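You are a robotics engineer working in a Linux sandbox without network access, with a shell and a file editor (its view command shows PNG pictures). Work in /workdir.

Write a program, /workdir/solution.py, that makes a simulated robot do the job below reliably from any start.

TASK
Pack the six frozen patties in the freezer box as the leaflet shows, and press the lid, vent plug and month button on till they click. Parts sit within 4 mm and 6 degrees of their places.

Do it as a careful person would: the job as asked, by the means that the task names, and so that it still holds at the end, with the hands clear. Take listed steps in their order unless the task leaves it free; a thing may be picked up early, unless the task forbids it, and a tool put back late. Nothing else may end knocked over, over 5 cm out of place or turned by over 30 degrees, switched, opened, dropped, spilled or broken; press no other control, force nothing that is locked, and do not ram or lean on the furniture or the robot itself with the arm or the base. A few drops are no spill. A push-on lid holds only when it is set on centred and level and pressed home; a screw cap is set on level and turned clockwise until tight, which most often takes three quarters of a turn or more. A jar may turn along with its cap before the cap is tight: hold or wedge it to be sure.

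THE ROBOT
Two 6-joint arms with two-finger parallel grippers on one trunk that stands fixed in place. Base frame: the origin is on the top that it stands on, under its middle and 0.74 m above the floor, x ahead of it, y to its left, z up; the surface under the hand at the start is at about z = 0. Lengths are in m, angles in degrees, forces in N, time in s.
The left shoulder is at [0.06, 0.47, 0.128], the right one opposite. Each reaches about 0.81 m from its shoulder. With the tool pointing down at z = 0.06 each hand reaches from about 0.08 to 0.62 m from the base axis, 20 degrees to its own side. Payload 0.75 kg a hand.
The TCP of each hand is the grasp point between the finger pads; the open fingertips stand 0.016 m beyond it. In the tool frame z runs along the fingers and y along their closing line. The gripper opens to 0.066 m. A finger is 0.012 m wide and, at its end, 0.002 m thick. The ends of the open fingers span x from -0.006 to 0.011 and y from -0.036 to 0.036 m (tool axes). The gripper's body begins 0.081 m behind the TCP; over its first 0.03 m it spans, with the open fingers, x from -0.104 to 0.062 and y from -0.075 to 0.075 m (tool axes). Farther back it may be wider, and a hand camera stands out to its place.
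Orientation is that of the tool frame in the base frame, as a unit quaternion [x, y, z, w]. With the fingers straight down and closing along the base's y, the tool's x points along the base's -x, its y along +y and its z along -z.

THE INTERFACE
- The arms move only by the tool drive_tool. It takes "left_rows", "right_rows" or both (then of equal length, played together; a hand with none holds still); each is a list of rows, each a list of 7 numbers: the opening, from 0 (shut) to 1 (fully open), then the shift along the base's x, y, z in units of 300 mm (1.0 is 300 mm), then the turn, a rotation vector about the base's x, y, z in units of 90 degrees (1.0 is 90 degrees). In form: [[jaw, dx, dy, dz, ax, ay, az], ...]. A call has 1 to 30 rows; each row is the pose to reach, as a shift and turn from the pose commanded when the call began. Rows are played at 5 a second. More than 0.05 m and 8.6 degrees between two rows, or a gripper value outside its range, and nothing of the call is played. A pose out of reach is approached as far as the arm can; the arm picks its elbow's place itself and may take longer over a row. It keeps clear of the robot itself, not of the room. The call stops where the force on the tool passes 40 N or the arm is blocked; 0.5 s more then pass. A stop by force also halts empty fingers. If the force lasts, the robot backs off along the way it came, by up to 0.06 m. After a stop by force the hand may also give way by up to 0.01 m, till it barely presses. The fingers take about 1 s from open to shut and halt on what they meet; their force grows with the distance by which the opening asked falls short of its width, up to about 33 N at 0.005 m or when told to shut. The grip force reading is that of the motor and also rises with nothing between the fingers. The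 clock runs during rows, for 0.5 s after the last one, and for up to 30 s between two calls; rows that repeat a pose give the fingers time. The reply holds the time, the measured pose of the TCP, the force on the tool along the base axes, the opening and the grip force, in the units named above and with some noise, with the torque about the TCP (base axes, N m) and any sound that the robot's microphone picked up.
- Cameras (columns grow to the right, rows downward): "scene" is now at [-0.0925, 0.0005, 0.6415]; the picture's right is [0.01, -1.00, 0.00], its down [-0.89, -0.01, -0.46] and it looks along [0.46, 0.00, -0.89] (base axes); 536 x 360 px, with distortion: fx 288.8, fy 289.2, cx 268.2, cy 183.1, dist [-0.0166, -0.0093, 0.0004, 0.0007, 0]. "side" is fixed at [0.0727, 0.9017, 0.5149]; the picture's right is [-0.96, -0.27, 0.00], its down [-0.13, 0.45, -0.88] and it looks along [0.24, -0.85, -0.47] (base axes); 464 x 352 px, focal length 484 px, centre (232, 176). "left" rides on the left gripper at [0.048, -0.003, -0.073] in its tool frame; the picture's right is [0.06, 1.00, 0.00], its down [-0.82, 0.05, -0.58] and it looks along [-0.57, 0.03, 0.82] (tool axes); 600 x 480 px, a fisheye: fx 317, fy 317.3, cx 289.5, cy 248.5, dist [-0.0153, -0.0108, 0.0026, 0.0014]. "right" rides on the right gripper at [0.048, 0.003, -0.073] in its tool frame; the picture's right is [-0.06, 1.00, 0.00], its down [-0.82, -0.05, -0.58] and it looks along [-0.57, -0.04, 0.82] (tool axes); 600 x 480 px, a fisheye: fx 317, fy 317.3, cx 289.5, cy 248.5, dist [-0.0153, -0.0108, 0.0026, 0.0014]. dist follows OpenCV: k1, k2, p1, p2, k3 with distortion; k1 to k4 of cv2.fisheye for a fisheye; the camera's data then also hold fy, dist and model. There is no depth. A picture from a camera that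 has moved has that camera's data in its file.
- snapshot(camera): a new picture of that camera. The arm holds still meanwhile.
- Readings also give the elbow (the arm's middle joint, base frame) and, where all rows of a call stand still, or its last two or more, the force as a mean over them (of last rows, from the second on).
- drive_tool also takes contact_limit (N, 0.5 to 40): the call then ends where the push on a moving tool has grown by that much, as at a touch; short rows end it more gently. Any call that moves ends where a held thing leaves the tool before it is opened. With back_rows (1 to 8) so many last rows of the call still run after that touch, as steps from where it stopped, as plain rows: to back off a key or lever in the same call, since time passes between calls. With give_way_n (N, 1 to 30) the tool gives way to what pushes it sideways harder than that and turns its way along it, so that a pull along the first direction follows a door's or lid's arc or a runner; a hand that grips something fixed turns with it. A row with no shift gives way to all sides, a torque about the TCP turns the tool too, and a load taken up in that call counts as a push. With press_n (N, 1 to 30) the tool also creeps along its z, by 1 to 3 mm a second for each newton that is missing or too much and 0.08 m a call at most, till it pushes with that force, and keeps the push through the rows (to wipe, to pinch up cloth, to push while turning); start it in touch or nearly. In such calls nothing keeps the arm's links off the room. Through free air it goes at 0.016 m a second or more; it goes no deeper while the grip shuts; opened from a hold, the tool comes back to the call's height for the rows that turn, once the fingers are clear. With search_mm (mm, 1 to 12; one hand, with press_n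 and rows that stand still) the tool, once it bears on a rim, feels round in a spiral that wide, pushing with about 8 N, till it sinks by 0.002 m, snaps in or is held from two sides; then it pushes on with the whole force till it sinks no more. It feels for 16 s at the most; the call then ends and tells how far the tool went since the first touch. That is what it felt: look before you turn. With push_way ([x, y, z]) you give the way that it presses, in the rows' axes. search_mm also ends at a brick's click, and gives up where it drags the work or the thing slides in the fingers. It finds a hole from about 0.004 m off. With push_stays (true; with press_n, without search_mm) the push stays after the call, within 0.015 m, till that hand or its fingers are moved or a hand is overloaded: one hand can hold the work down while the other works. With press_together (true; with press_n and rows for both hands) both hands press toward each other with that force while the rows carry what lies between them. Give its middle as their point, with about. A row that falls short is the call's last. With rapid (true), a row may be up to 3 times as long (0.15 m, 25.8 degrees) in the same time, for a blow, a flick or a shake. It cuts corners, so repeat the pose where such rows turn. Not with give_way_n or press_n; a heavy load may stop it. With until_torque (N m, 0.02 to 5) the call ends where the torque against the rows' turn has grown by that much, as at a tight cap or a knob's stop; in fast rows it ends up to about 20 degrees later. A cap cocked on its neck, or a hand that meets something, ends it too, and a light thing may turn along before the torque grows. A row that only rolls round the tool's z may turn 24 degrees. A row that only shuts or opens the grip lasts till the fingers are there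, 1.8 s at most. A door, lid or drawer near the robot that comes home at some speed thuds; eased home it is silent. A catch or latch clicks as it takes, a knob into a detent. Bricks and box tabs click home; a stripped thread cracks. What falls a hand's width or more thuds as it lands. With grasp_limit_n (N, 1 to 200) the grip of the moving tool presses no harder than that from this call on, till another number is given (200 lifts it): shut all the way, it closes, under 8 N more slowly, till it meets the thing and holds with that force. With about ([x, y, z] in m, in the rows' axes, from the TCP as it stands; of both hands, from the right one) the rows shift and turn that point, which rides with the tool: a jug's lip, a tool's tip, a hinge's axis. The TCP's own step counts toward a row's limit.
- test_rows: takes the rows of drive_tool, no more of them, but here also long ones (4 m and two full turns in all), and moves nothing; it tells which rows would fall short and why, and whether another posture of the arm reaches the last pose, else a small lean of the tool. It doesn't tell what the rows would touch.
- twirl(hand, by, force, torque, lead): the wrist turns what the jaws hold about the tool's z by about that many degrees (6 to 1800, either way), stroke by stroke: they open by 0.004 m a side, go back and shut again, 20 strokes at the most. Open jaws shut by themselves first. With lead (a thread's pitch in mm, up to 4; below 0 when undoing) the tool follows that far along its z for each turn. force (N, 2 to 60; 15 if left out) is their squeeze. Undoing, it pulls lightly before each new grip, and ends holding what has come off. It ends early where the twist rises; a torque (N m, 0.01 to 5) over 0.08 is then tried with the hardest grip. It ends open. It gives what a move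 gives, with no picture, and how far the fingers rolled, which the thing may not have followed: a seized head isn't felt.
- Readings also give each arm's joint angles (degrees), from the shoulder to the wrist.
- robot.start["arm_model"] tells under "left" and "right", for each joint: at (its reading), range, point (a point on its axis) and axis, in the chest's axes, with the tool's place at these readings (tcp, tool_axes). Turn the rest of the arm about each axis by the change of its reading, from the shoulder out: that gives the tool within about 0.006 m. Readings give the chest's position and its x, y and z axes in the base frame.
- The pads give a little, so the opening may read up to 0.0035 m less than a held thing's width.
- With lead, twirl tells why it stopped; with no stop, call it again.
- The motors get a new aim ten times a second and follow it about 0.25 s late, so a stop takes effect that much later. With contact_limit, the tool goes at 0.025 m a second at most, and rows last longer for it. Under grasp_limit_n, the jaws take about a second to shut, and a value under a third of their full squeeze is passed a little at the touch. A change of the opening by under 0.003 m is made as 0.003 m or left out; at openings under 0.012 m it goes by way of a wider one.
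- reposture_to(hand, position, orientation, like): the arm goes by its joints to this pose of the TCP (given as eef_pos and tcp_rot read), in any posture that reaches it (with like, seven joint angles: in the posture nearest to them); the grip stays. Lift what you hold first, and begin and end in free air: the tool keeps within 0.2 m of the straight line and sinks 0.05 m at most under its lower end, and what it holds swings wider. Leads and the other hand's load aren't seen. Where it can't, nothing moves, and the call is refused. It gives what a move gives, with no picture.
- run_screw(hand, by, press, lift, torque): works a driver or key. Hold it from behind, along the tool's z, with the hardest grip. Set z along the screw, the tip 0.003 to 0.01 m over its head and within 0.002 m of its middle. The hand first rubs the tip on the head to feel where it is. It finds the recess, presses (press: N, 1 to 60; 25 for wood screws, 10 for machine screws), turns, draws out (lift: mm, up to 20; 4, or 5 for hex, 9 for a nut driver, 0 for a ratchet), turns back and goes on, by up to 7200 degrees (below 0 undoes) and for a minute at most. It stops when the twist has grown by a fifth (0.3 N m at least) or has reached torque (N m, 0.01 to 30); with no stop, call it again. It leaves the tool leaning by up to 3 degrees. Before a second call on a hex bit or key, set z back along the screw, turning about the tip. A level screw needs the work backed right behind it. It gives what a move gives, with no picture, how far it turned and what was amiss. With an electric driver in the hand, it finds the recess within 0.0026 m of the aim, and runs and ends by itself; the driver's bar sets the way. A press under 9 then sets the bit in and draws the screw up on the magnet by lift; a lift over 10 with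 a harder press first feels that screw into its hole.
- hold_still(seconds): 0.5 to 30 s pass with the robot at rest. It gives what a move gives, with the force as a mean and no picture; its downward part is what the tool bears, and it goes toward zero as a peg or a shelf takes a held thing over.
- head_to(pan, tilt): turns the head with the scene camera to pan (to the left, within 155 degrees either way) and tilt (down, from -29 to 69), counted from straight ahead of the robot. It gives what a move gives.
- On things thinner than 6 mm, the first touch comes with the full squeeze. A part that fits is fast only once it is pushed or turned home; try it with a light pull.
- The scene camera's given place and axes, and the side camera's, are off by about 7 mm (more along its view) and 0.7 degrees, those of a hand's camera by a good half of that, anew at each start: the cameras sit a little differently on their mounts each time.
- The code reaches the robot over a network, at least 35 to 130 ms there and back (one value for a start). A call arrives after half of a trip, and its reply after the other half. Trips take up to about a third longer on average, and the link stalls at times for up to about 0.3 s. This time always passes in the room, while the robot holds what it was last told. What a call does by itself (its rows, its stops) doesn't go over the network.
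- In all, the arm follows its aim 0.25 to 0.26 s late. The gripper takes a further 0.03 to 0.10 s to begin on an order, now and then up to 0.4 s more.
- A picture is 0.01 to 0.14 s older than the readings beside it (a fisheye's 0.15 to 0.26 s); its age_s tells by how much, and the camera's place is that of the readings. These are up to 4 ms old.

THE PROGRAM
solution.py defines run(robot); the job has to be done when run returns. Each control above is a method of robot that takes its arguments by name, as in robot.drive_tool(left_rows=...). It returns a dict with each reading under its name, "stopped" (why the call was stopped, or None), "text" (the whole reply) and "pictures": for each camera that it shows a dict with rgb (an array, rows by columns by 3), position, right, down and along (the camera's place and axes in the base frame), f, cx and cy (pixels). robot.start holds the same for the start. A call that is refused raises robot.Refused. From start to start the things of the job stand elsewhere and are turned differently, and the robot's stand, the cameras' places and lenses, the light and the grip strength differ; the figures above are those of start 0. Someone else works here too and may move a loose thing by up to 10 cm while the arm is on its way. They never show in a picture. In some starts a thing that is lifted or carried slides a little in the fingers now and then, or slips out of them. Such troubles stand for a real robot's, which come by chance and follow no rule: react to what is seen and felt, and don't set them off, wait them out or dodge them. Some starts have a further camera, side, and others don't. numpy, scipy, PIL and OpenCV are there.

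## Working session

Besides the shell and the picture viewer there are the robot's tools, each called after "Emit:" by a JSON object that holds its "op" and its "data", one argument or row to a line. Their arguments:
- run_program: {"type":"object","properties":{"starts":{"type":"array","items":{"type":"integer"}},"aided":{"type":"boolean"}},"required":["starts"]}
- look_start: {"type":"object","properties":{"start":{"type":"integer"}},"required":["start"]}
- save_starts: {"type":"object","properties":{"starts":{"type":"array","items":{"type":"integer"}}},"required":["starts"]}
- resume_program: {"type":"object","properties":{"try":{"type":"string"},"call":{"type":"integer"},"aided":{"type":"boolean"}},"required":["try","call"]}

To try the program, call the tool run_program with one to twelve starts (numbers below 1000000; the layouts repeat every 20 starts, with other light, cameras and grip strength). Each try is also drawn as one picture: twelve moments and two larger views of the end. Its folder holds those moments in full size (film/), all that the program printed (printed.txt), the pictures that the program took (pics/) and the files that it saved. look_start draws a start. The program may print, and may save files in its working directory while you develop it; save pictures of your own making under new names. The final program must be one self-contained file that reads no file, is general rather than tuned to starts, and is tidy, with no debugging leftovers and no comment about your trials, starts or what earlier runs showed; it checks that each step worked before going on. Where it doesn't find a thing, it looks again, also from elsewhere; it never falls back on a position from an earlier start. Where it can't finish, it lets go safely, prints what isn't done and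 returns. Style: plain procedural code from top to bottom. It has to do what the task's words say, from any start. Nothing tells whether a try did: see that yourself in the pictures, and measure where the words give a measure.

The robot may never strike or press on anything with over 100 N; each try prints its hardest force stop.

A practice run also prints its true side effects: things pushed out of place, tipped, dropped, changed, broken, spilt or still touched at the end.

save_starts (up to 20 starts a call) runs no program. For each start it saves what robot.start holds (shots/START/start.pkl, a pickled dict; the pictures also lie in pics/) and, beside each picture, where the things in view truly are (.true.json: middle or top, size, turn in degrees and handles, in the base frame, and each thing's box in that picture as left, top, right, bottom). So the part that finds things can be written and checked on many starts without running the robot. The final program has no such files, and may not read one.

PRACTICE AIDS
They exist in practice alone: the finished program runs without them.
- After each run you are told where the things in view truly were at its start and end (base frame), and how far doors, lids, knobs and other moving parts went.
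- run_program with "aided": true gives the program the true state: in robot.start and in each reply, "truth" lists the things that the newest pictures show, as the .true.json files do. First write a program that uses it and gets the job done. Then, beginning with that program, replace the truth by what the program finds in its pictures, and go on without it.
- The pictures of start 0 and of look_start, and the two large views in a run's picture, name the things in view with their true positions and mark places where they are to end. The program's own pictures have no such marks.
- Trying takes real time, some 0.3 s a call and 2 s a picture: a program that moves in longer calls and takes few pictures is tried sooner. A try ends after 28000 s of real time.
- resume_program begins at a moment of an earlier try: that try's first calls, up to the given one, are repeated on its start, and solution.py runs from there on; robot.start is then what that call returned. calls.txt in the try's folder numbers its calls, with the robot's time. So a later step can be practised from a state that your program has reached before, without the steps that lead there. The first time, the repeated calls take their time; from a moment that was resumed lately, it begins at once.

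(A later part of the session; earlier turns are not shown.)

```bash
cd /workdir && cat src/e_look.py src/f_job.py dev/hooks.py
```

```text
# ---------------------------------------------------------------- looking with a hand's camera

LOOK_NOISE = np.diag(np.r_[[0.0003] * 3, np.radians([0.15] * 3)] ** 2)
GRIP_SPREAD = np.r_[0.003, 0.0007, 0.003, np.radians([1.0, 4.0, 1.5])]
ROUND_GRIP_SPREAD = np.r_[0.003, 0.0005, 0.0012, np.radians([0.3, 1.0, 0.3])]


def take_picture(rig, arm):
    return rig["robot"].snapshot(camera=arm["name"])["pictures"][arm["name"]]


def fit_fingers(pic, stated, opening):
    """Finds the black fingers in their own camera's picture."""
    model = finger_model(opening)
    edges = model["edges"][::3]
    normal = edge_geometry(pic, stated, edges)[1]
    shifts = np.stack(np.meshgrid(np.arange(-14, 15), np.arange(-12, 13), np.arange(-20, 21, 2)), -1).reshape(-1, 1, 3) / 1000
    uv = project(pic, mapped(stated, edges[:, :3] + shifts))
    light = np.log(smooth(pic, 2.0).mean(2) + 10)
    score = np.clip(sample(light, uv + 4 * normal) - sample(light, uv - 4 * normal), 0, 1).mean(1)
    pose = stated @ frame(*shifts[score.argmax(), 0])
    return fit_edges(pic, pose, model, [], pose, np.diag([0.004 ** 2] * 3 + [0.001 ** 2] * 3))


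def calibrate_camera(rig, arm):
    """Measures where the camera sits on the gripper, against one background after another."""
    best = None
    side = np.sign(arm["points"][0, 1])
    for x, y, yaw in ((0.2, 0.14, -70), (0.22, 0.12, -120), (0.25, 0.15, -30), (0.2, 0.25, -100)):
        travel(rig, arm, frame(x, side * y, 0.17, side * yaw) @ FINGERS_DOWN)
        fit = fit_fingers(take_picture(rig, arm), inv(arm["stated mount"]), arm["opening"])
        if fit and (best is None or fit["share"] > best["share"]):
            best = fit
        if best and best["share"] > 0.9:
            break
    if best is None or best["share"] < 0.5:
        raise Trouble("the %s camera does not show its fingers" % arm["name"])
    arm["mount"] = inv(best["pose"])


def covers_for(arm, others=()):
    """What may stand between this hand's camera and a thing: the gripper, its load and the other things."""
    tool = inv(arm["mount"])
    covers = [(tool, gripper_solids(arm["opening"]))]
    if arm["held"]:
        covers.append((tool @ arm["grip"], COVERS[arm["held"]["kind"]]))
    return covers + [(tool @ inv(tool_pose(arm)) @ other["pose"], COVERS[other["kind"]]) for other in others]


def pose_in(state):
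    return frame(*state[13:16], np.degrees(state[16]))


def in_camera(arm, state):
    return inv(tool_pose(arm, state) @ arm["mount"]) @ pose_in(state)


def refine(arm, pic, model, covers, state, cov):
    """Fits the model, and corrects the thing's place and the arm's errors together."""
    expected = in_camera(arm, state)
    rate = np.array([untwist(inv(expected) @ in_camera(arm, state + step)) for step in 1e-4 * np.eye(17)]).T / 1e-4
    spread = rate @ cov @ rate.T + LOOK_NOISE
    fit = fit_edges(pic, expected, model, covers, expected, spread)
    if fit:
        gain = cov @ rate.T @ inv(spread)
        fit["state"] = state + gain @ untwist(inv(expected) @ fit["pose"])
        fit["cov"] = cov - gain @ (spread - inv(inv(spread) + fit["info"])) @ gain.T
    return fit


def locate(arm, pic, thing, span, others=()):
    """Looks for a level thing within span of its last place, and updates that place if it is there."""
    kind = thing["kind"]
    model, covers = MODELS[kind], covers_for(arm, others)
    camera = tool_pose(arm) @ arm["mount"]
    turn = 0 if kind in RADIUS else min(10, 400 * span)
    fits = []
    for flip in (0, 180) if kind == "lid" and span > 0.02 else (0,):
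        found = camera @ search_edges(pic, inv(camera) @ thing["pose"] @ frame(yaw=flip), model, covers, span, turn)
        state, cov = arm["state"].copy(), arm["cov"].copy()
        state[13:] = *found[:2, 3], thing["rests at"], np.radians(yaw_of(found))
        cov[13:], cov[:, 13:] = 0, 0
        cov[13:, 13:] = np.diag([0.01, 0.01, thing["height spread"], 0.05]) ** 2
        fits.append(refine(arm, pic, model, covers, state, cov))
    fit = max(filter(None, fits), key=lambda fit: fit["share"], default=None)
    if arm["linked"] is thing:
        again = refine(arm, pic, model, covers, arm["state"], arm["cov"])
        if again and (not fit or again["share"] > fit["share"] - 0.04):
            fit = again
    if not fit or fit["share"] < LEAST_SHARE[kind]:
        return None
    arm["state"], arm["cov"], arm["linked"] = fit["state"], fit["cov"], thing
    thing["pose"] = pose_in(fit["state"])
    return fit


def look_at(rig, arm, thing, span, others=()):
    """Locates the thing from where the hand is, else from a little higher and farther back; gives the picture."""
    for step in (None, frame(x=0.015, z=-0.015)):
        if step is not None:
            move(rig, arm, tool_pose(arm) @ step)
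        pic = take_picture(rig, arm)
        if arm["held"]:
            measure_grip(arm, pic)
        if locate(arm, pic, thing, span, others):
            return pic
    raise Trouble("the %s is not where it was" % thing["kind"])


def measure_grip(arm, pic):
    """Updates how the held thing sits in the fingers; if it has slid, it is sought farther off."""
    kind, tool = arm["held"]["kind"], inv(arm["mount"])
    covers = [(tool, gripper_solids(arm["opening"]))]
    back = inv(arm["grip"])
    lever = np.cross(back[:3, 3], back[:3, :3], axisb=0, axisc=0)
    to_thing = np.block([[back[:3, :3], lever], [np.zeros((3, 3)), back[:3, :3]]])
    cov = to_thing @ np.diag((ROUND_GRIP_SPREAD if kind in RADIUS else GRIP_SPREAD) ** 2) @ to_thing.T
    expected = tool @ arm["grip"]
    fit = fit_edges(pic, expected, MODELS[kind], covers, expected, cov)
    if not fit or fit["share"] < LEAST_SHARE[kind]:
        raise Trouble("the %s does not sit right in the fingers" % kind)
    arm["grip"] = arm["mount"] @ fit["pose"]
    return fit
# ---------------------------------------------------------------- the survey

ORDER = ["rack", "patty", "patty"] * 3 + ["lid", "plug", "button"]
SIGHT_HEIGHT = {"lid": 0.016, "rack": 0.008, "patty": 0.012, "plug": 0.009, "button": 0.009}
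PAD_X = 0.0028  # the middle of the fingertips along the tool's x
# the TCP's height over the thing's origin, where that origin lies along the tool's x, and the opening before the grip
GRIPS = {"rack": (0.023, -0.008, 0.03), "lid": (0.02, -0.008, 0.036), "patty": (0.024, PAD_X, FULL_OPENING),
         "plug": (0.0205, PAD_X, 0.038), "button": (0.0205, PAD_X, 0.05)}


def new_thing(kind, pose, height_spread):
    return {"kind": kind, "pose": pose, "rests at": pose[2, 3], "height spread": height_spread}


def hand_over(pose, yaw, height, x=PAD_X):
    """The tool pointing down at this height over the pose, whose origin then lies at the tool's x."""
    return frame(*pose[:2, 3], pose[2, 3] + height, yaw) @ FINGERS_DOWN @ frame(x=-x)


def nearest_arm(rig, pose):
    return max(rig["arms"], key=lambda arm: spare_reach(arm, pose))


def make_way(rig, arm):
    for other in rig["arms"]:
        if other is not arm:
            park(rig, other)


def ease(rig, arm, pose):
    """How well the arm can hold the tool like this: by room round the hand, then by a wrist near its middle."""
    wrist = abs(unrolled(arm, pose)[3])
    return min(room(rig, arm, pose), 0.03) - 0.01 * wrist / 180 - (wrist > WRIST_RANGE)


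def packed(rig, kind):
    return [thing for thing in rig["packed"] if thing["kind"] == kind]


def outer_part(rig):
    """What shows of the box from above: the lid once it is on."""
    return (packed(rig, "lid") or [rig["box"]])[0]


def carry_along(rig, thing):
    """The box and all in it follow one of its parts that has been located anew."""
    rig["box"]["pose"] = thing["pose"] @ inv(thing["seat"])
    for part in rig["packed"]:
        part["pose"] = rig["box"]["pose"] @ part["seat"]


def look_at_box(rig, arm, span):
    """Locates the box from above, with the fingers across its long axis, as they bring racks and lid."""
    outer = outer_part(rig)
    make_way(rig, arm)
    arm["jaw"] = FULL_OPENING
    view = max((hand_over(outer["pose"], yaw_of(outer["pose"]) + turn, 0.075) for turn in (90, -90)),
               key=lambda pose: ease(rig, arm, pose))
    parts = unrolled(arm, view)
    parts[1] += min(spare_reach(arm, view) - 0.015, 0)
    travel(rig, arm, rolled(arm, parts))
    look_at(rig, arm, outer, span, packed(rig, "plug"))
    carry_along(rig, outer)


def survey(rig, wanted):
    """Finds the box and the loose parts with the head's camera, from one side after another till the wanted kind shows."""
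    box, outer = rig["box"], outer_part(rig)
    for pan, outward in ((4, 0), (22, 30), (-18, -20)):
        for arm in rig["arms"]:
            park(rig, arm, outward)
        rig["robot"].head_to(pan=pan, tilt=60)
        pic = rig["robot"].snapshot(camera="scene")["pictures"]["scene"]
        rig["leaflet"] = sight_leaflet(pic)
        reach = np.min([norm(GRID[..., :2] - arm["points"][0, :2], axis=-1) for arm in rig["arms"]], axis=0)
        allowed = (GRID[..., 0] < rig["leaflet"][0]) | (abs(GRID[..., 1] - rig["leaflet"][1]) > LEAFLET_HALF_WIDTH + 0.03)
        allowed &= (reach > 0.08) & (reach < 0.66) & (GRID[..., 0] > -0.07)
        near = abs(GRID[..., 1]) < 0.35 if box["pose"] is None else outside("box", box["pose"], GRID) < 0.07
        if outer is box:
            places = sight_box(pic, allowed & near, bool(rig["packed"]))
        else:
            places = sightings(pic, "lid", outer["rests at"], near)
        for place in places:
            known = outer["pose"]
            turn = 0 if known is None or abs(wrapped(yaw_of(place) - yaw_of(known))) < 90 else 180
            outer["pose"] = place @ frame(yaw=turn)
            try:
                look_at_box(rig, nearest_arm(rig, place), 0.045)
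                break
            except Trouble:
                outer["pose"] = known
        else:
            continue
        # The hand has seen the box more exactly; the head's picture is shifted to agree with it.
        error = (outer["pose"] - place)[:3, 3] * [1, 1, 0]
        pic["position"] = np.array(pic["position"]) + error
        rig["leaflet"] = rig["leaflet"] + error[:2]
        back = inv(box["pose"])
        behind_box = blocked(block(0, 0, LID_X, LID_Y, -BOX_HEIGHT, 0.01, 0.004), mapped(back, pic["position"]),
                             mapped(back, GRID.reshape(-1, 3))).reshape(allowed.shape)
        rig["bare"] = (likeness(tints_at(pic, 0.006), "wood") > 0.4) | behind_box
        rig["loose"] = []
        for kind, height in SIGHT_HEIGHT.items():
            for pose in sightings(pic, kind, height, allowed & ~behind_box)[:ORDER.count(kind) - len(packed(rig, kind))]:
                rig["loose"].append(new_thing(kind, at_height(pose, 0.002 + LID_DEPTH * (kind == "lid")), 0.002))
                allowed &= outside(kind, pose, GRID) > 0
        if any(thing["kind"] == wanted for thing in rig["loose"]):
            return
    raise Trouble("the box or a loose %s is nowhere to be seen" % wanted)


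# ---------------------------------------------------------------- bringing the box within reach of both hands


def box_ease(rig, pose):
    """How much reach and room both hands have to spare over the two ends of a box that stands like this."""
    ends = [hand_over(pose @ frame(x=x), yaw_of(pose) + 90, 0.06) for x in PEG_X.values()]
    return min(min(spare_reach(arm, end), norm(end[:2, 3]) - 0.115) for arm in rig["arms"] for end in ends)


def box_spot(rig):
    """A bare spot on the table where both hands reach the box well."""
    taken = ~rig["bare"]
    for thing in rig["loose"]:
        taken |= outside(thing["kind"], thing["pose"], GRID) < 0.012
    taken = GRID[cv2.morphologyEx(taken.astype(np.uint8), cv2.MORPH_OPEN, np.ones((3, 3))) > 0]
    taken = taken[(abs(taken[:, 0] - 0.22) < 0.2) & (abs(taken[:, 1]) < 0.2)]
    spots = [frame(x, y, BOX_HEIGHT) for x in np.arange(0.19, 0.26, 0.01) for y in np.arange(-0.07, 0.071, 0.005)]
    margins = [(box_ease(rig, spot), np.min(outside("box", spot, taken), initial=0.04)) for spot in spots]
    return spots[np.argmax([min(pair) + 0.1 * sum(pair) for pair in margins])]


def box_holds(rig):
    """The ways to take the box, as tool poses in its frame: by the middle of a wall, or by the lid's handle."""
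    if packed(rig, "lid"):
        return [hand_over(frame(z=LID_PLATE), yaw, GRIPS["lid"][0]) for yaw in (90, -90)]
    x, y = BOX_X - BOX_WALL / 2, BOX_Y - BOX_WALL / 2
    walls = [(frame(y=y), 0), (frame(y=-y), 0), (frame(x=x), 90), (frame(x=-x), 90)]
    return [hand_over(wall, yaw + flip, -0.002) for wall, yaw in walls for flip in (0, 180)]


def bring_box(rig):
    box, outer = rig["box"], outer_part(rig)
    goal = box_spot(rig)
    goal = goal @ frame(yaw=180 * (abs(wrapped(yaw_of(box["pose"]))) > 90))
    turn = wrapped(yaw_of(goal) - yaw_of(box["pose"]))

    def merit(choice):
        arm, hold = choice
        ends = [shifted(pose @ hold, 0.04 * UP) for pose in (box["pose"], goal)]
        start, end = (unrolled(arm, pose) for pose in ends)
        long_way_round = abs(end[0] + end[3] - start[0] - start[3] - turn) > 90
        return (min(ease(rig, arm, pose) + min(spare_reach(arm, pose) - 0.03, 0) for pose in ends)
                - 0.1 * abs(hold[0, 3]) - long_way_round)

    arm, hold = max(((arm, hold) for arm in rig["arms"] for hold in box_holds(rig)), key=merit)
    make_way(rig, arm)
    arm["jaw"] = 0.02 if outer is box else GRIPS["lid"][2]
    for height, span in ((0.075, 0.03), (0.045, 0.01)):
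        travel(rig, arm, shifted(box["pose"] @ hold, height * UP), BOX_HEIGHT + height)
        look_at(rig, arm, outer, span, packed(rig, "plug"))
        carry_along(rig, outer)
    settle(rig, arm, shifted(box["pose"] @ hold, 0.025 * UP), 0.001)
    grasp(rig, arm, outer, box["pose"] @ hold)
    rise(rig, arm, tool_pose(arm)[2, 3] + 0.035, 0.015)
    down = goal @ outer["seat"] @ inv(arm["grip"])
    move(rig, arm, shifted(down, 0.035 * UP), 0.02)
    if lower(rig, arm, shifted(down, -0.001 * UP), 0.008) > 0.007:
        raise Trouble("something lies under the box")
    release(rig, arm)
    outer["pose"] = at_height(outer["pose"], outer["rests at"])
    look_at_box(rig, arm, 0.02)


# ---------------------------------------------------------------- picking up


def grasp(rig, arm, thing, pose):
    """Goes down round the thing, shuts the fingers and checks by their opening that they hold it."""
    if lower(rig, arm, pose, 0.009) > 0.004:
        raise Trouble("something is in the fingers' way at the %s" % thing["kind"])
    set_jaw(rig, arm, 0.0)
    if abs(arm["opening"] - GRIP_WIDTH[thing["kind"]]) > 0.0015 + 0.03 * GRIP_WIDTH[thing["kind"]]:
        raise Trouble("the fingers missed the %s" % thing["kind"])
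    arm["held"], arm["linked"], arm["taken at"] = thing, None, tool_pose(arm)
    arm["grip"] = inv(shifted(pose, (tool_pose(arm) - pose)[:3, 3] * abs(UP))) @ thing["pose"]


def release(rig, arm, gap_each_side=0.006):
    thing = arm["held"]
    thing["pose"] = levelled(tool_pose(arm) @ arm["grip"])
< truncated lines 315-324 >
...n(), 0) * 10 * (thing["rests at"] < 0.02)
    if pic is not None:
        tips = mapped(pose, [[x, side * y, 0.018] for x in np.linspace(-0.008, 0.014, 12)
                             for y in np.linspace(half - 0.002, half + 0.009, 6) for side in (1, -1)])
        tips = mapped(inv(tool_pose(arm) @ arm["mount"]), tips)
        uv = project(pic, tips[~hidden(covers_for(arm, [thing]), tips)])[None]
        if uv.size:
            shade = np.log(smooth(pic, 1.5) + 15)
            slope = np.hypot(*(sample(shade, uv + step) - sample(shade, uv - step) for step in 2.0 * np.eye(2))).max(-1)
            cost += 0.3 * np.maximum(slope - 0.12, 0).mean()
    return cost


def grip_turn(rig, arm, thing, pic=None):
    """The hand's turn for taking this thing; for handled parts it is counted from the part's own."""
    height, x, _ = GRIPS[thing["kind"]]

    def merit(turn):
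        pose = hand_over(thing["pose"], yaw_of(thing["pose"]) + turn, height, x)
        return ease(rig, arm, pose) - (clutter(rig, arm, pic, thing, pose) if thing["kind"] in RADIUS else 0)

    return max(range(0, 360, 10) if thing["kind"] in RADIUS else (90, 270), key=merit)


def pick(rig, arm, thing, others=()):
    height, x, opening = GRIPS[thing["kind"]]

    def over(extra):
        return hand_over(thing["pose"], yaw_of(thing["pose"]) + turn, height + extra, x)

    make_way(rig, arm)
    arm["jaw"] = FULL_OPENING
    turn = grip_turn(rig, arm, thing)
    travel(rig, arm, at_height(over(0), TRAVEL_HEIGHT))
    turn = grip_turn(rig, arm, thing, look_at(rig, arm, thing, 0.045, others))
    arm["jaw"] = opening
    travel(rig, arm, over(0.04))
    look_at(rig, arm, thing, 0.012, others)
    settle(rig, arm, over(0.02), 0.001)
    grasp(rig, arm, thing, over(0))
    rise(rig, arm, tool_pose(arm)[2, 3] + 0.04, 0.02)
    measure_grip(arm, take_picture(rig, arm))


# ---------------------------------------------------------------- setting in place


def next_seat(rig, kind):
    """The part that takes the next thing of this kind, and the thing's place on it."""
    count = len(packed(rig, kind))
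    if kind == "rack":
        return rig["box"], frame(z=BOX_FLOOR + count * RACK_HEIGHT - BOX_HEIGHT)
    if kind == "patty":
        return packed(rig, "rack")[-1], frame(x=RING_X * (-1) ** count, z=RACK_PLATE)
    if kind == "lid":
        return rig["box"], frame(z=LID_PLATE)
    return packed(rig, "lid")[0], frame(x=PEG_X[kind])


def lying_on(rig, holder):
    return [] if holder is rig["box"] else [part for part in rig["packed"] if part["holder"] is holder]


def seat_turn(rig, arm, kind, place):
    """The hand's turn against the place: patties are held across the box, all else along it."""
    return max((0, 180) if kind == "patty" else (90, 270),
               key=lambda turn: ease(rig, arm, hand_over(place, yaw_of(place) + turn, 0.02)))


def holding_at(arm, place, turn):
    """The tool's pose that brings the held thing to the place."""
    if arm["held"]["kind"] in RADIUS:
        tool = frame(yaw=yaw_of(place) + turn) @ FINGERS_DOWN
        return shifted(tool, place[:3, 3] - (tool @ arm["grip"])[:3, 3])
    return min((place @ frame(yaw=flip) @ inv(arm["grip"]) for flip in (0, 180)),
               key=lambda tool: abs(wrapped(yaw_of(tool) - yaw_of(place) - turn)))


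def set_down(rig, arm, holder, seat):
    """Lines the held thing up over its seat by sight and lowers it there."""
    kind = arm["held"]["kind"]
    turn = seat_turn(rig, arm, kind, holder["pose"] @ seat)
    # The height at which the thing just clears the rim or the peg. Racks and lid are looked past, from a little ahead.
    clear = BOX_HEIGHT + {"lid": LID_DEPTH, "plug": 0.014, "button": 0.014}.get(kind, 0)
    views = ((0, 0.035), (0, 0.015)) if kind in RADIUS else ((-0.02, 0.045), (-0.016, 0.018))

    def over(z):
        return holding_at(arm, at_height(holder["pose"] @ seat, z), turn)

    for _ in range(3):
        for (ahead, height), span in zip(views, (0.02, 0.006)):
            travel(rig, arm, over(clear + height) @ frame(x=ahead), over(clear + height)[2, 3])
            look_at(rig, arm, holder, span, lying_on(rig, holder))
        settle(rig, arm, over(clear + 0.008), 0.001)
        measure_grip(arm, take_picture(rig, arm))
        settle(rig, arm, over(clear + 0.003))
        goal = over((holder["pose"] @ seat)[2, 3] + (0.001 if kind in PEG_X or kind == "lid" else -0.001))
        # Deeper down, the box is too narrow for the fingers to open round a patty; it sinks the last bit by itself.
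        goal = at_height(goal, max(goal[2, 3], 0.0405)) if kind == "patty" else goal
        entry = over(clear - 0.006)
        if lower(rig, arm, entry, 0.005) < 0.003 and lower(rig, arm, goal, 0.011) < 0.004:
            return
        rise(rig, arm, over(clear + 0.02)[2, 3], 0.015)
    raise Trouble("the %s does not go down to its seat" % kind)


def check_seat(rig, arm, thing, holder, seat):
    """Looks at the thing and its holder together; gives how far it lies off its seat, in the base's axes."""
    arm["jaw"] = FULL_OPENING
    place = holder["pose"] @ seat
    travel(rig, arm, at_height(hand_over(place, yaw_of(tool_pose(arm)), 0), TRAVEL_HEIGHT))
    thing.update(new_thing(thing["kind"], at_height(thing["pose"], place[2, 3]), 0.003))
    pic = look_at(rig, arm, thing, 0.012, lying_on(rig, holder))
    if thing["kind"] in RADIUS and not locate(arm, pic, holder, 0.012, lying_on(rig, holder) + [thing]):
        raise Trouble("the %s under the %s does not show" % (holder["kind"], thing["kind"]))
    return (thing["pose"] - holder["pose"] @ seat)[:3, 3]


def press_home(rig, arm, thing):
    """Presses on the middle of a part with the shut fingertips until it clicks."""
    top = HEIGHT.get(thing["kind"], LID_HANDLE) + 0.016
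    arm["jaw"] = 0.0
    yaw = yaw_of(tool_pose(arm))
    settle(rig, arm, hand_over(thing["pose"], yaw, top + 0.008))
    clicks = rig["clicks"]
    lower(rig, arm, hand_over(thing["pose"], yaw, top), 0.004)
    if rig["clicks"] == clicks:
        press(rig, arm, thing["rests at"] + top - 0.008)
    rise(rig, arm, TRAVEL_HEIGHT, 0.02)
    return rig["clicks"] > clicks


def pack(rig, thing):
    """Takes one loose part to its place and makes sure that it sits there."""
    kind = thing["kind"]
    arm = nearest_arm(rig, thing["pose"])
    holder, seat = next_seat(rig, kind)
    if holder is rig["box"]:
        look_at_box(rig, arm, 0.02)
    pick(rig, arm, thing)
    clicks = rig["clicks"]
    set_down(rig, arm, holder, seat)
    if kind == "lid" and rig["clicks"] == clicks:
        press(rig, arm, tool_pose(arm)[2, 3] - 0.008)
    release(rig, arm, 0.0018 if kind == "patty" else 0.006)
    off = check_seat(rig, arm, thing, holder, seat)
    print("off", kind, np.round(off * 1e3, 1))
    if kind in PEG_X and rig["clicks"] == clicks:
        press_home(rig, arm, thing)
        print("off", kind, np.round(check_seat(rig, arm, thing, holder, seat) * 1e3, 1))
    if kind in ("lid", "plug", "button") and rig["clicks"] == clicks:
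        print("NO CLICK", kind)
    flip = 180 * (abs(wrapped(yaw_of(thing["pose"]) - yaw_of(holder["pose"]))) > 90)
    thing.update({"holder": holder, "seat": holder["seat"] @ seat @ frame(yaw=flip), "height spread": 0.001})
    rig["packed"].append(thing)
    if holder is not rig["box"]:
        carry_along(rig, holder)


def put_back(rig, arm):
    """Sets a held thing down where it was taken, and leaves the hand open and high."""
    if arm["held"]:
        travel(rig, arm, shifted(arm["taken at"], 0.03 * UP), TRAVEL_HEIGHT if arm["held"] is not outer_part(rig) else 0.11)
        lower(rig, arm, arm["taken at"], 0.008)
        release(rig, arm)
    if arm["jaw"] == 0:
        set_jaw(rig, arm, min(arm["opening"] + 0.004, FULL_OPENING))
    rise(rig, arm, TRAVEL_HEIGHT, 0.02)


def run(robot):
    rig = {"robot": robot, "arms": [new_arm(robot.start, name) for name in ("right", "left")], "clicks": 0,
           "box": {"kind": "box", "pose": None, "rests at": BOX_HEIGHT, "height spread": 0.0005, "seat": np.eye(4)},
           "leaflet": np.array([1.0, 0.0]), "loose": [], "packed": [], "lost": None}
    install(rig)
    try:
        for arm in rig["arms"]:
            make_way(rig, arm)
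            calibrate_camera(rig, arm)
        for kind in ORDER:
            for attempt in range(4):
                try:
                    if attempt or not any(thing["kind"] == kind for thing in rig["loose"]):
                        for arm in rig["arms"]:
                            put_back(rig, arm)
                        survey(rig, kind)
                    if box_ease(rig, rig["box"]["pose"]) < 0.008 or abs(wrapped(yaw_of(rig["box"]["pose"]), 180)) > 20:
                        bring_box(rig)
                    thing = max((thing for thing in rig["loose"] if thing["kind"] == kind),
                                key=lambda thing: (thing["pose"][1, 3] > rig["leaflet"][1], -thing["pose"][0, 3]))
                    rig["loose"] = [other for other in rig["loose"] if other is not thing]
                    pack(rig, thing)
                    break
                except Trouble as trouble:
                    print("TROUBLE", trouble)
            else:
                print("GAVE UP")
                break
        for arm in rig["arms"]:
            put_back(rig, arm)
            park(rig, arm)
    finally:
        dump()
# ---- practice only
import pickle, time, traceback
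LOG={'drive':[],'fits':[],'pics':[]}
TRUE={'freezer box':'box','patty rack':'rack','frozen patty':'patty','freezer box lid':'lid','vent plug':'plug','month button':'button'}
NOW=[0,0]
def install(rig):
    g=globals(); rb=rig['robot']
    def keep(pic):
        for i,p in enumerate(LOG['pics']):
            if p['rgb'] is pic['rgb']: return i
        LOG['pics'].append({k:v for k,v in pic.items() if isinstance(k,str)}); return len(LOG['pics'])-1
    class P:
        start=rb.start; Refused=rb.Refused; last=None
        def __getattr__(s,n):
            def call(**k):
                r=getattr(rb,n)(**k); s.last=r; NOW[0]=r.get('time_s',NOW[0]); NOW[1]+=1
                if n=='snapshot':
                    p=list(r['pictures'].values())[0]; p['truth']=r.get('truth'); p['call']=NOW[1]
                    if k['camera']=='scene': print('  [%d] scene'%keep(p))
                if r.get('stopped'): print('STOPPED',NOW,r['stopped'])
                for line in r['text'].split('\n'):
                    if 'heard' in line.lower(): print('SOUND',NOW,line)
                return r
            return call
    rig['robot']=proxy=P()
    s0=g['send']
    def send(rig,arm,commands,still=1,**o):
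        j0,p0=arm['joints'].copy(),arm['play'].copy(); h=arm['name']; goal=arm.pop('goal',None)
        try: s0(rig,arm,commands,still,**o)
        finally:
            r=proxy.last
            if h+'_ft_force' in r: LOG['drive'].append(dict(h=h,j0=j0,p0=p0,jg=goal,cmd=commands[-1] if commands else j0+p0,j1=arm['joints'].copy(),n=len(commands),F=np.r_[arm['force'],r[h+'_moment']],held=arm['held'] and arm['held']['kind'],t=r['time_s'],op=arm['opening'],call=NOW[1],T=tool_pose(arm),by=[f.name for f in traceback.extract_stack()[-6:-1]]))
    g['send']=send
    d0=g['drive']
    def drive(rig,arm,path):
        j=arm['joints']
        for T in path[::4]+path[-1:]: j=joints_for(arm,T,j)
        arm['goal']=j; d0(rig,arm,path)
    g['drive']=drive
    t0=g['take_picture']
    def take_picture(rig,arm):
        pic=t0(rig,arm); pic['h']=arm['name']; pic['opening']=arm['opening']; pic['cam']=tool_pose(arm)@arm['mount']; pic['mount']=arm['mount']; keep(pic); return pic
    g['take_picture']=take_picture
    l0=g['locate']
    def locate(arm,pic,thing,span,others=(),**k):
        before=pickle.dumps((arm,thing,span,others,k)); old=thing['pose']
        f=l0(arm,pic,thing,span,others,**k); i=keep(pic)
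        LOG['fits'].append(dict(pic=i,what=thing['kind'],fit=f,before=before,cam=tool_pose(arm)@arm['mount'],pose=thing['pose']))
        msg=''
        if f:
            msg='%.2f n%d at %s %.1f moved %s'%(f['share'],f['count'],np.round(thing['pose'][:3,3]*1e3,1),yaw_of(thing['pose']),np.round(gap(thing['pose'],old)[[0,1,2,5]]*[1e3,1e3,1e3,57.3],1))
        c=[t for t in pic.get('truth') or [] if TRUE.get(t['name'])==thing['kind']]
        if c:
            tr=min(c,key=lambda t:norm(np.r_[t['centre'][:2],t['foot_top_z'][0]]-thing['pose'][:3,3])); msg+=' true %s z%s y%s t%s'%(tr['centre'][:2],tr['foot_top_z'][0],tr['yaw'],tr.get('tilt'))
        print('  [%d] %s %s%s'%(i,thing['kind'],'' if f else 'NOT FOUND',msg))
        return f
    g['locate']=locate
    m0=g['measure_grip']
    def measure_grip(arm,pic):
        before=pickle.dumps(arm); old=arm['grip']; f=None; k=arm['held']['kind']
        try: f=m0(arm,pic)
        finally:
            i=keep(pic); LOG['fits'].append(dict(pic=i,what='held '+k,fit=f,before=before,grip=arm['grip']))
            print('  [%d] held %s'%(i,k),'NOT FOUND' if not f else '%.2f n%d at %s change %s'%(f['share'],f['count'],np.round(arm['grip'][:3,3]*1e3,1),np.round(gap(arm['grip'],old)*([1e3]*3+[57.3]*3),1)))
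        return f
    g['measure_grip']=measure_grip
    f0=g['fit_fingers']
    def fit_fingers(pic,*a):
        f=f0(pic,*a); LOG['fits'].append(dict(pic=keep(pic),what='fingers',fit=f)); print('  fingers',f and '%.2f'%f['share']); return f
    g['fit_fingers']=fit_fingers
    def trace(name,show):
        f0=g[name]
        def f(rig,*a,**k):
            if name in ('pack','survey','bring_box'): print('=====',name,NOW,show(rig,*a) if name=='pack' else '')
            r=f0(rig,*a,**k)
            if name!='pack': print('   >',name,show(rig,*a),'' if r is None else r if isinstance(r,bool) else np.round(r,4))
            return r
        g[name]=f
    miss=lambda arm,T:np.round(gap(T,tool_pose(arm))*([1e3]*3+[57.3]*3),1)
    trace('pack',lambda rig,t,*a:(t['kind'],np.round(t['pose'][:2,3],3).tolist()))
    trace('survey',lambda rig,*a:'leaflet %s '%np.round(rig['leaflet'],3)+' '.join('%s%s'%(t['kind'],np.round(t['pose'][:2,3]*1e3).astype(int)) for t in rig['loose']))
    trace('bring_box',lambda rig:'ease %.3f'%box_ease(rig,rig['box']['pose']))
    trace('lower',lambda rig,arm,T,*a:'z %.4f miss %s F %s'%(T[2,3],miss(arm,T),arm['force']))
    trace('grasp',lambda rig,arm,*a:'%s yaw %.0f wrist %.0f room %.3f opening %.4f'%(arm['name'],yaw_of(tool_pose(arm)),unrolled(arm,tool_pose(arm))[3],room(rig,arm,tool_pose(arm)),arm['opening']))
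    trace('press',lambda rig,arm,*a:' '.join('%.0f'%d['F'][2] for d in LOG['drive'][-18:] if 'press' in d['by']))
    trace('release',lambda rig,arm,*a:'opening %.4f'%[d for d in LOG['drive'] if 'set_jaw' in d['by']][-1]['op'])
    LOG['rig']=rig
def dump():
    rig=LOG.pop('rig'); LOG['arms']={a['name']:a for a in rig['arms']}
    for p in LOG['pics']: p['rgb']=cv2.imencode('.png',p['rgb'])[1]
    pickle.dump(LOG,open('log.pkl','wb'))
    print('END',NOW)
np.set_printoptions(suppress=True,linewidth=170)
```

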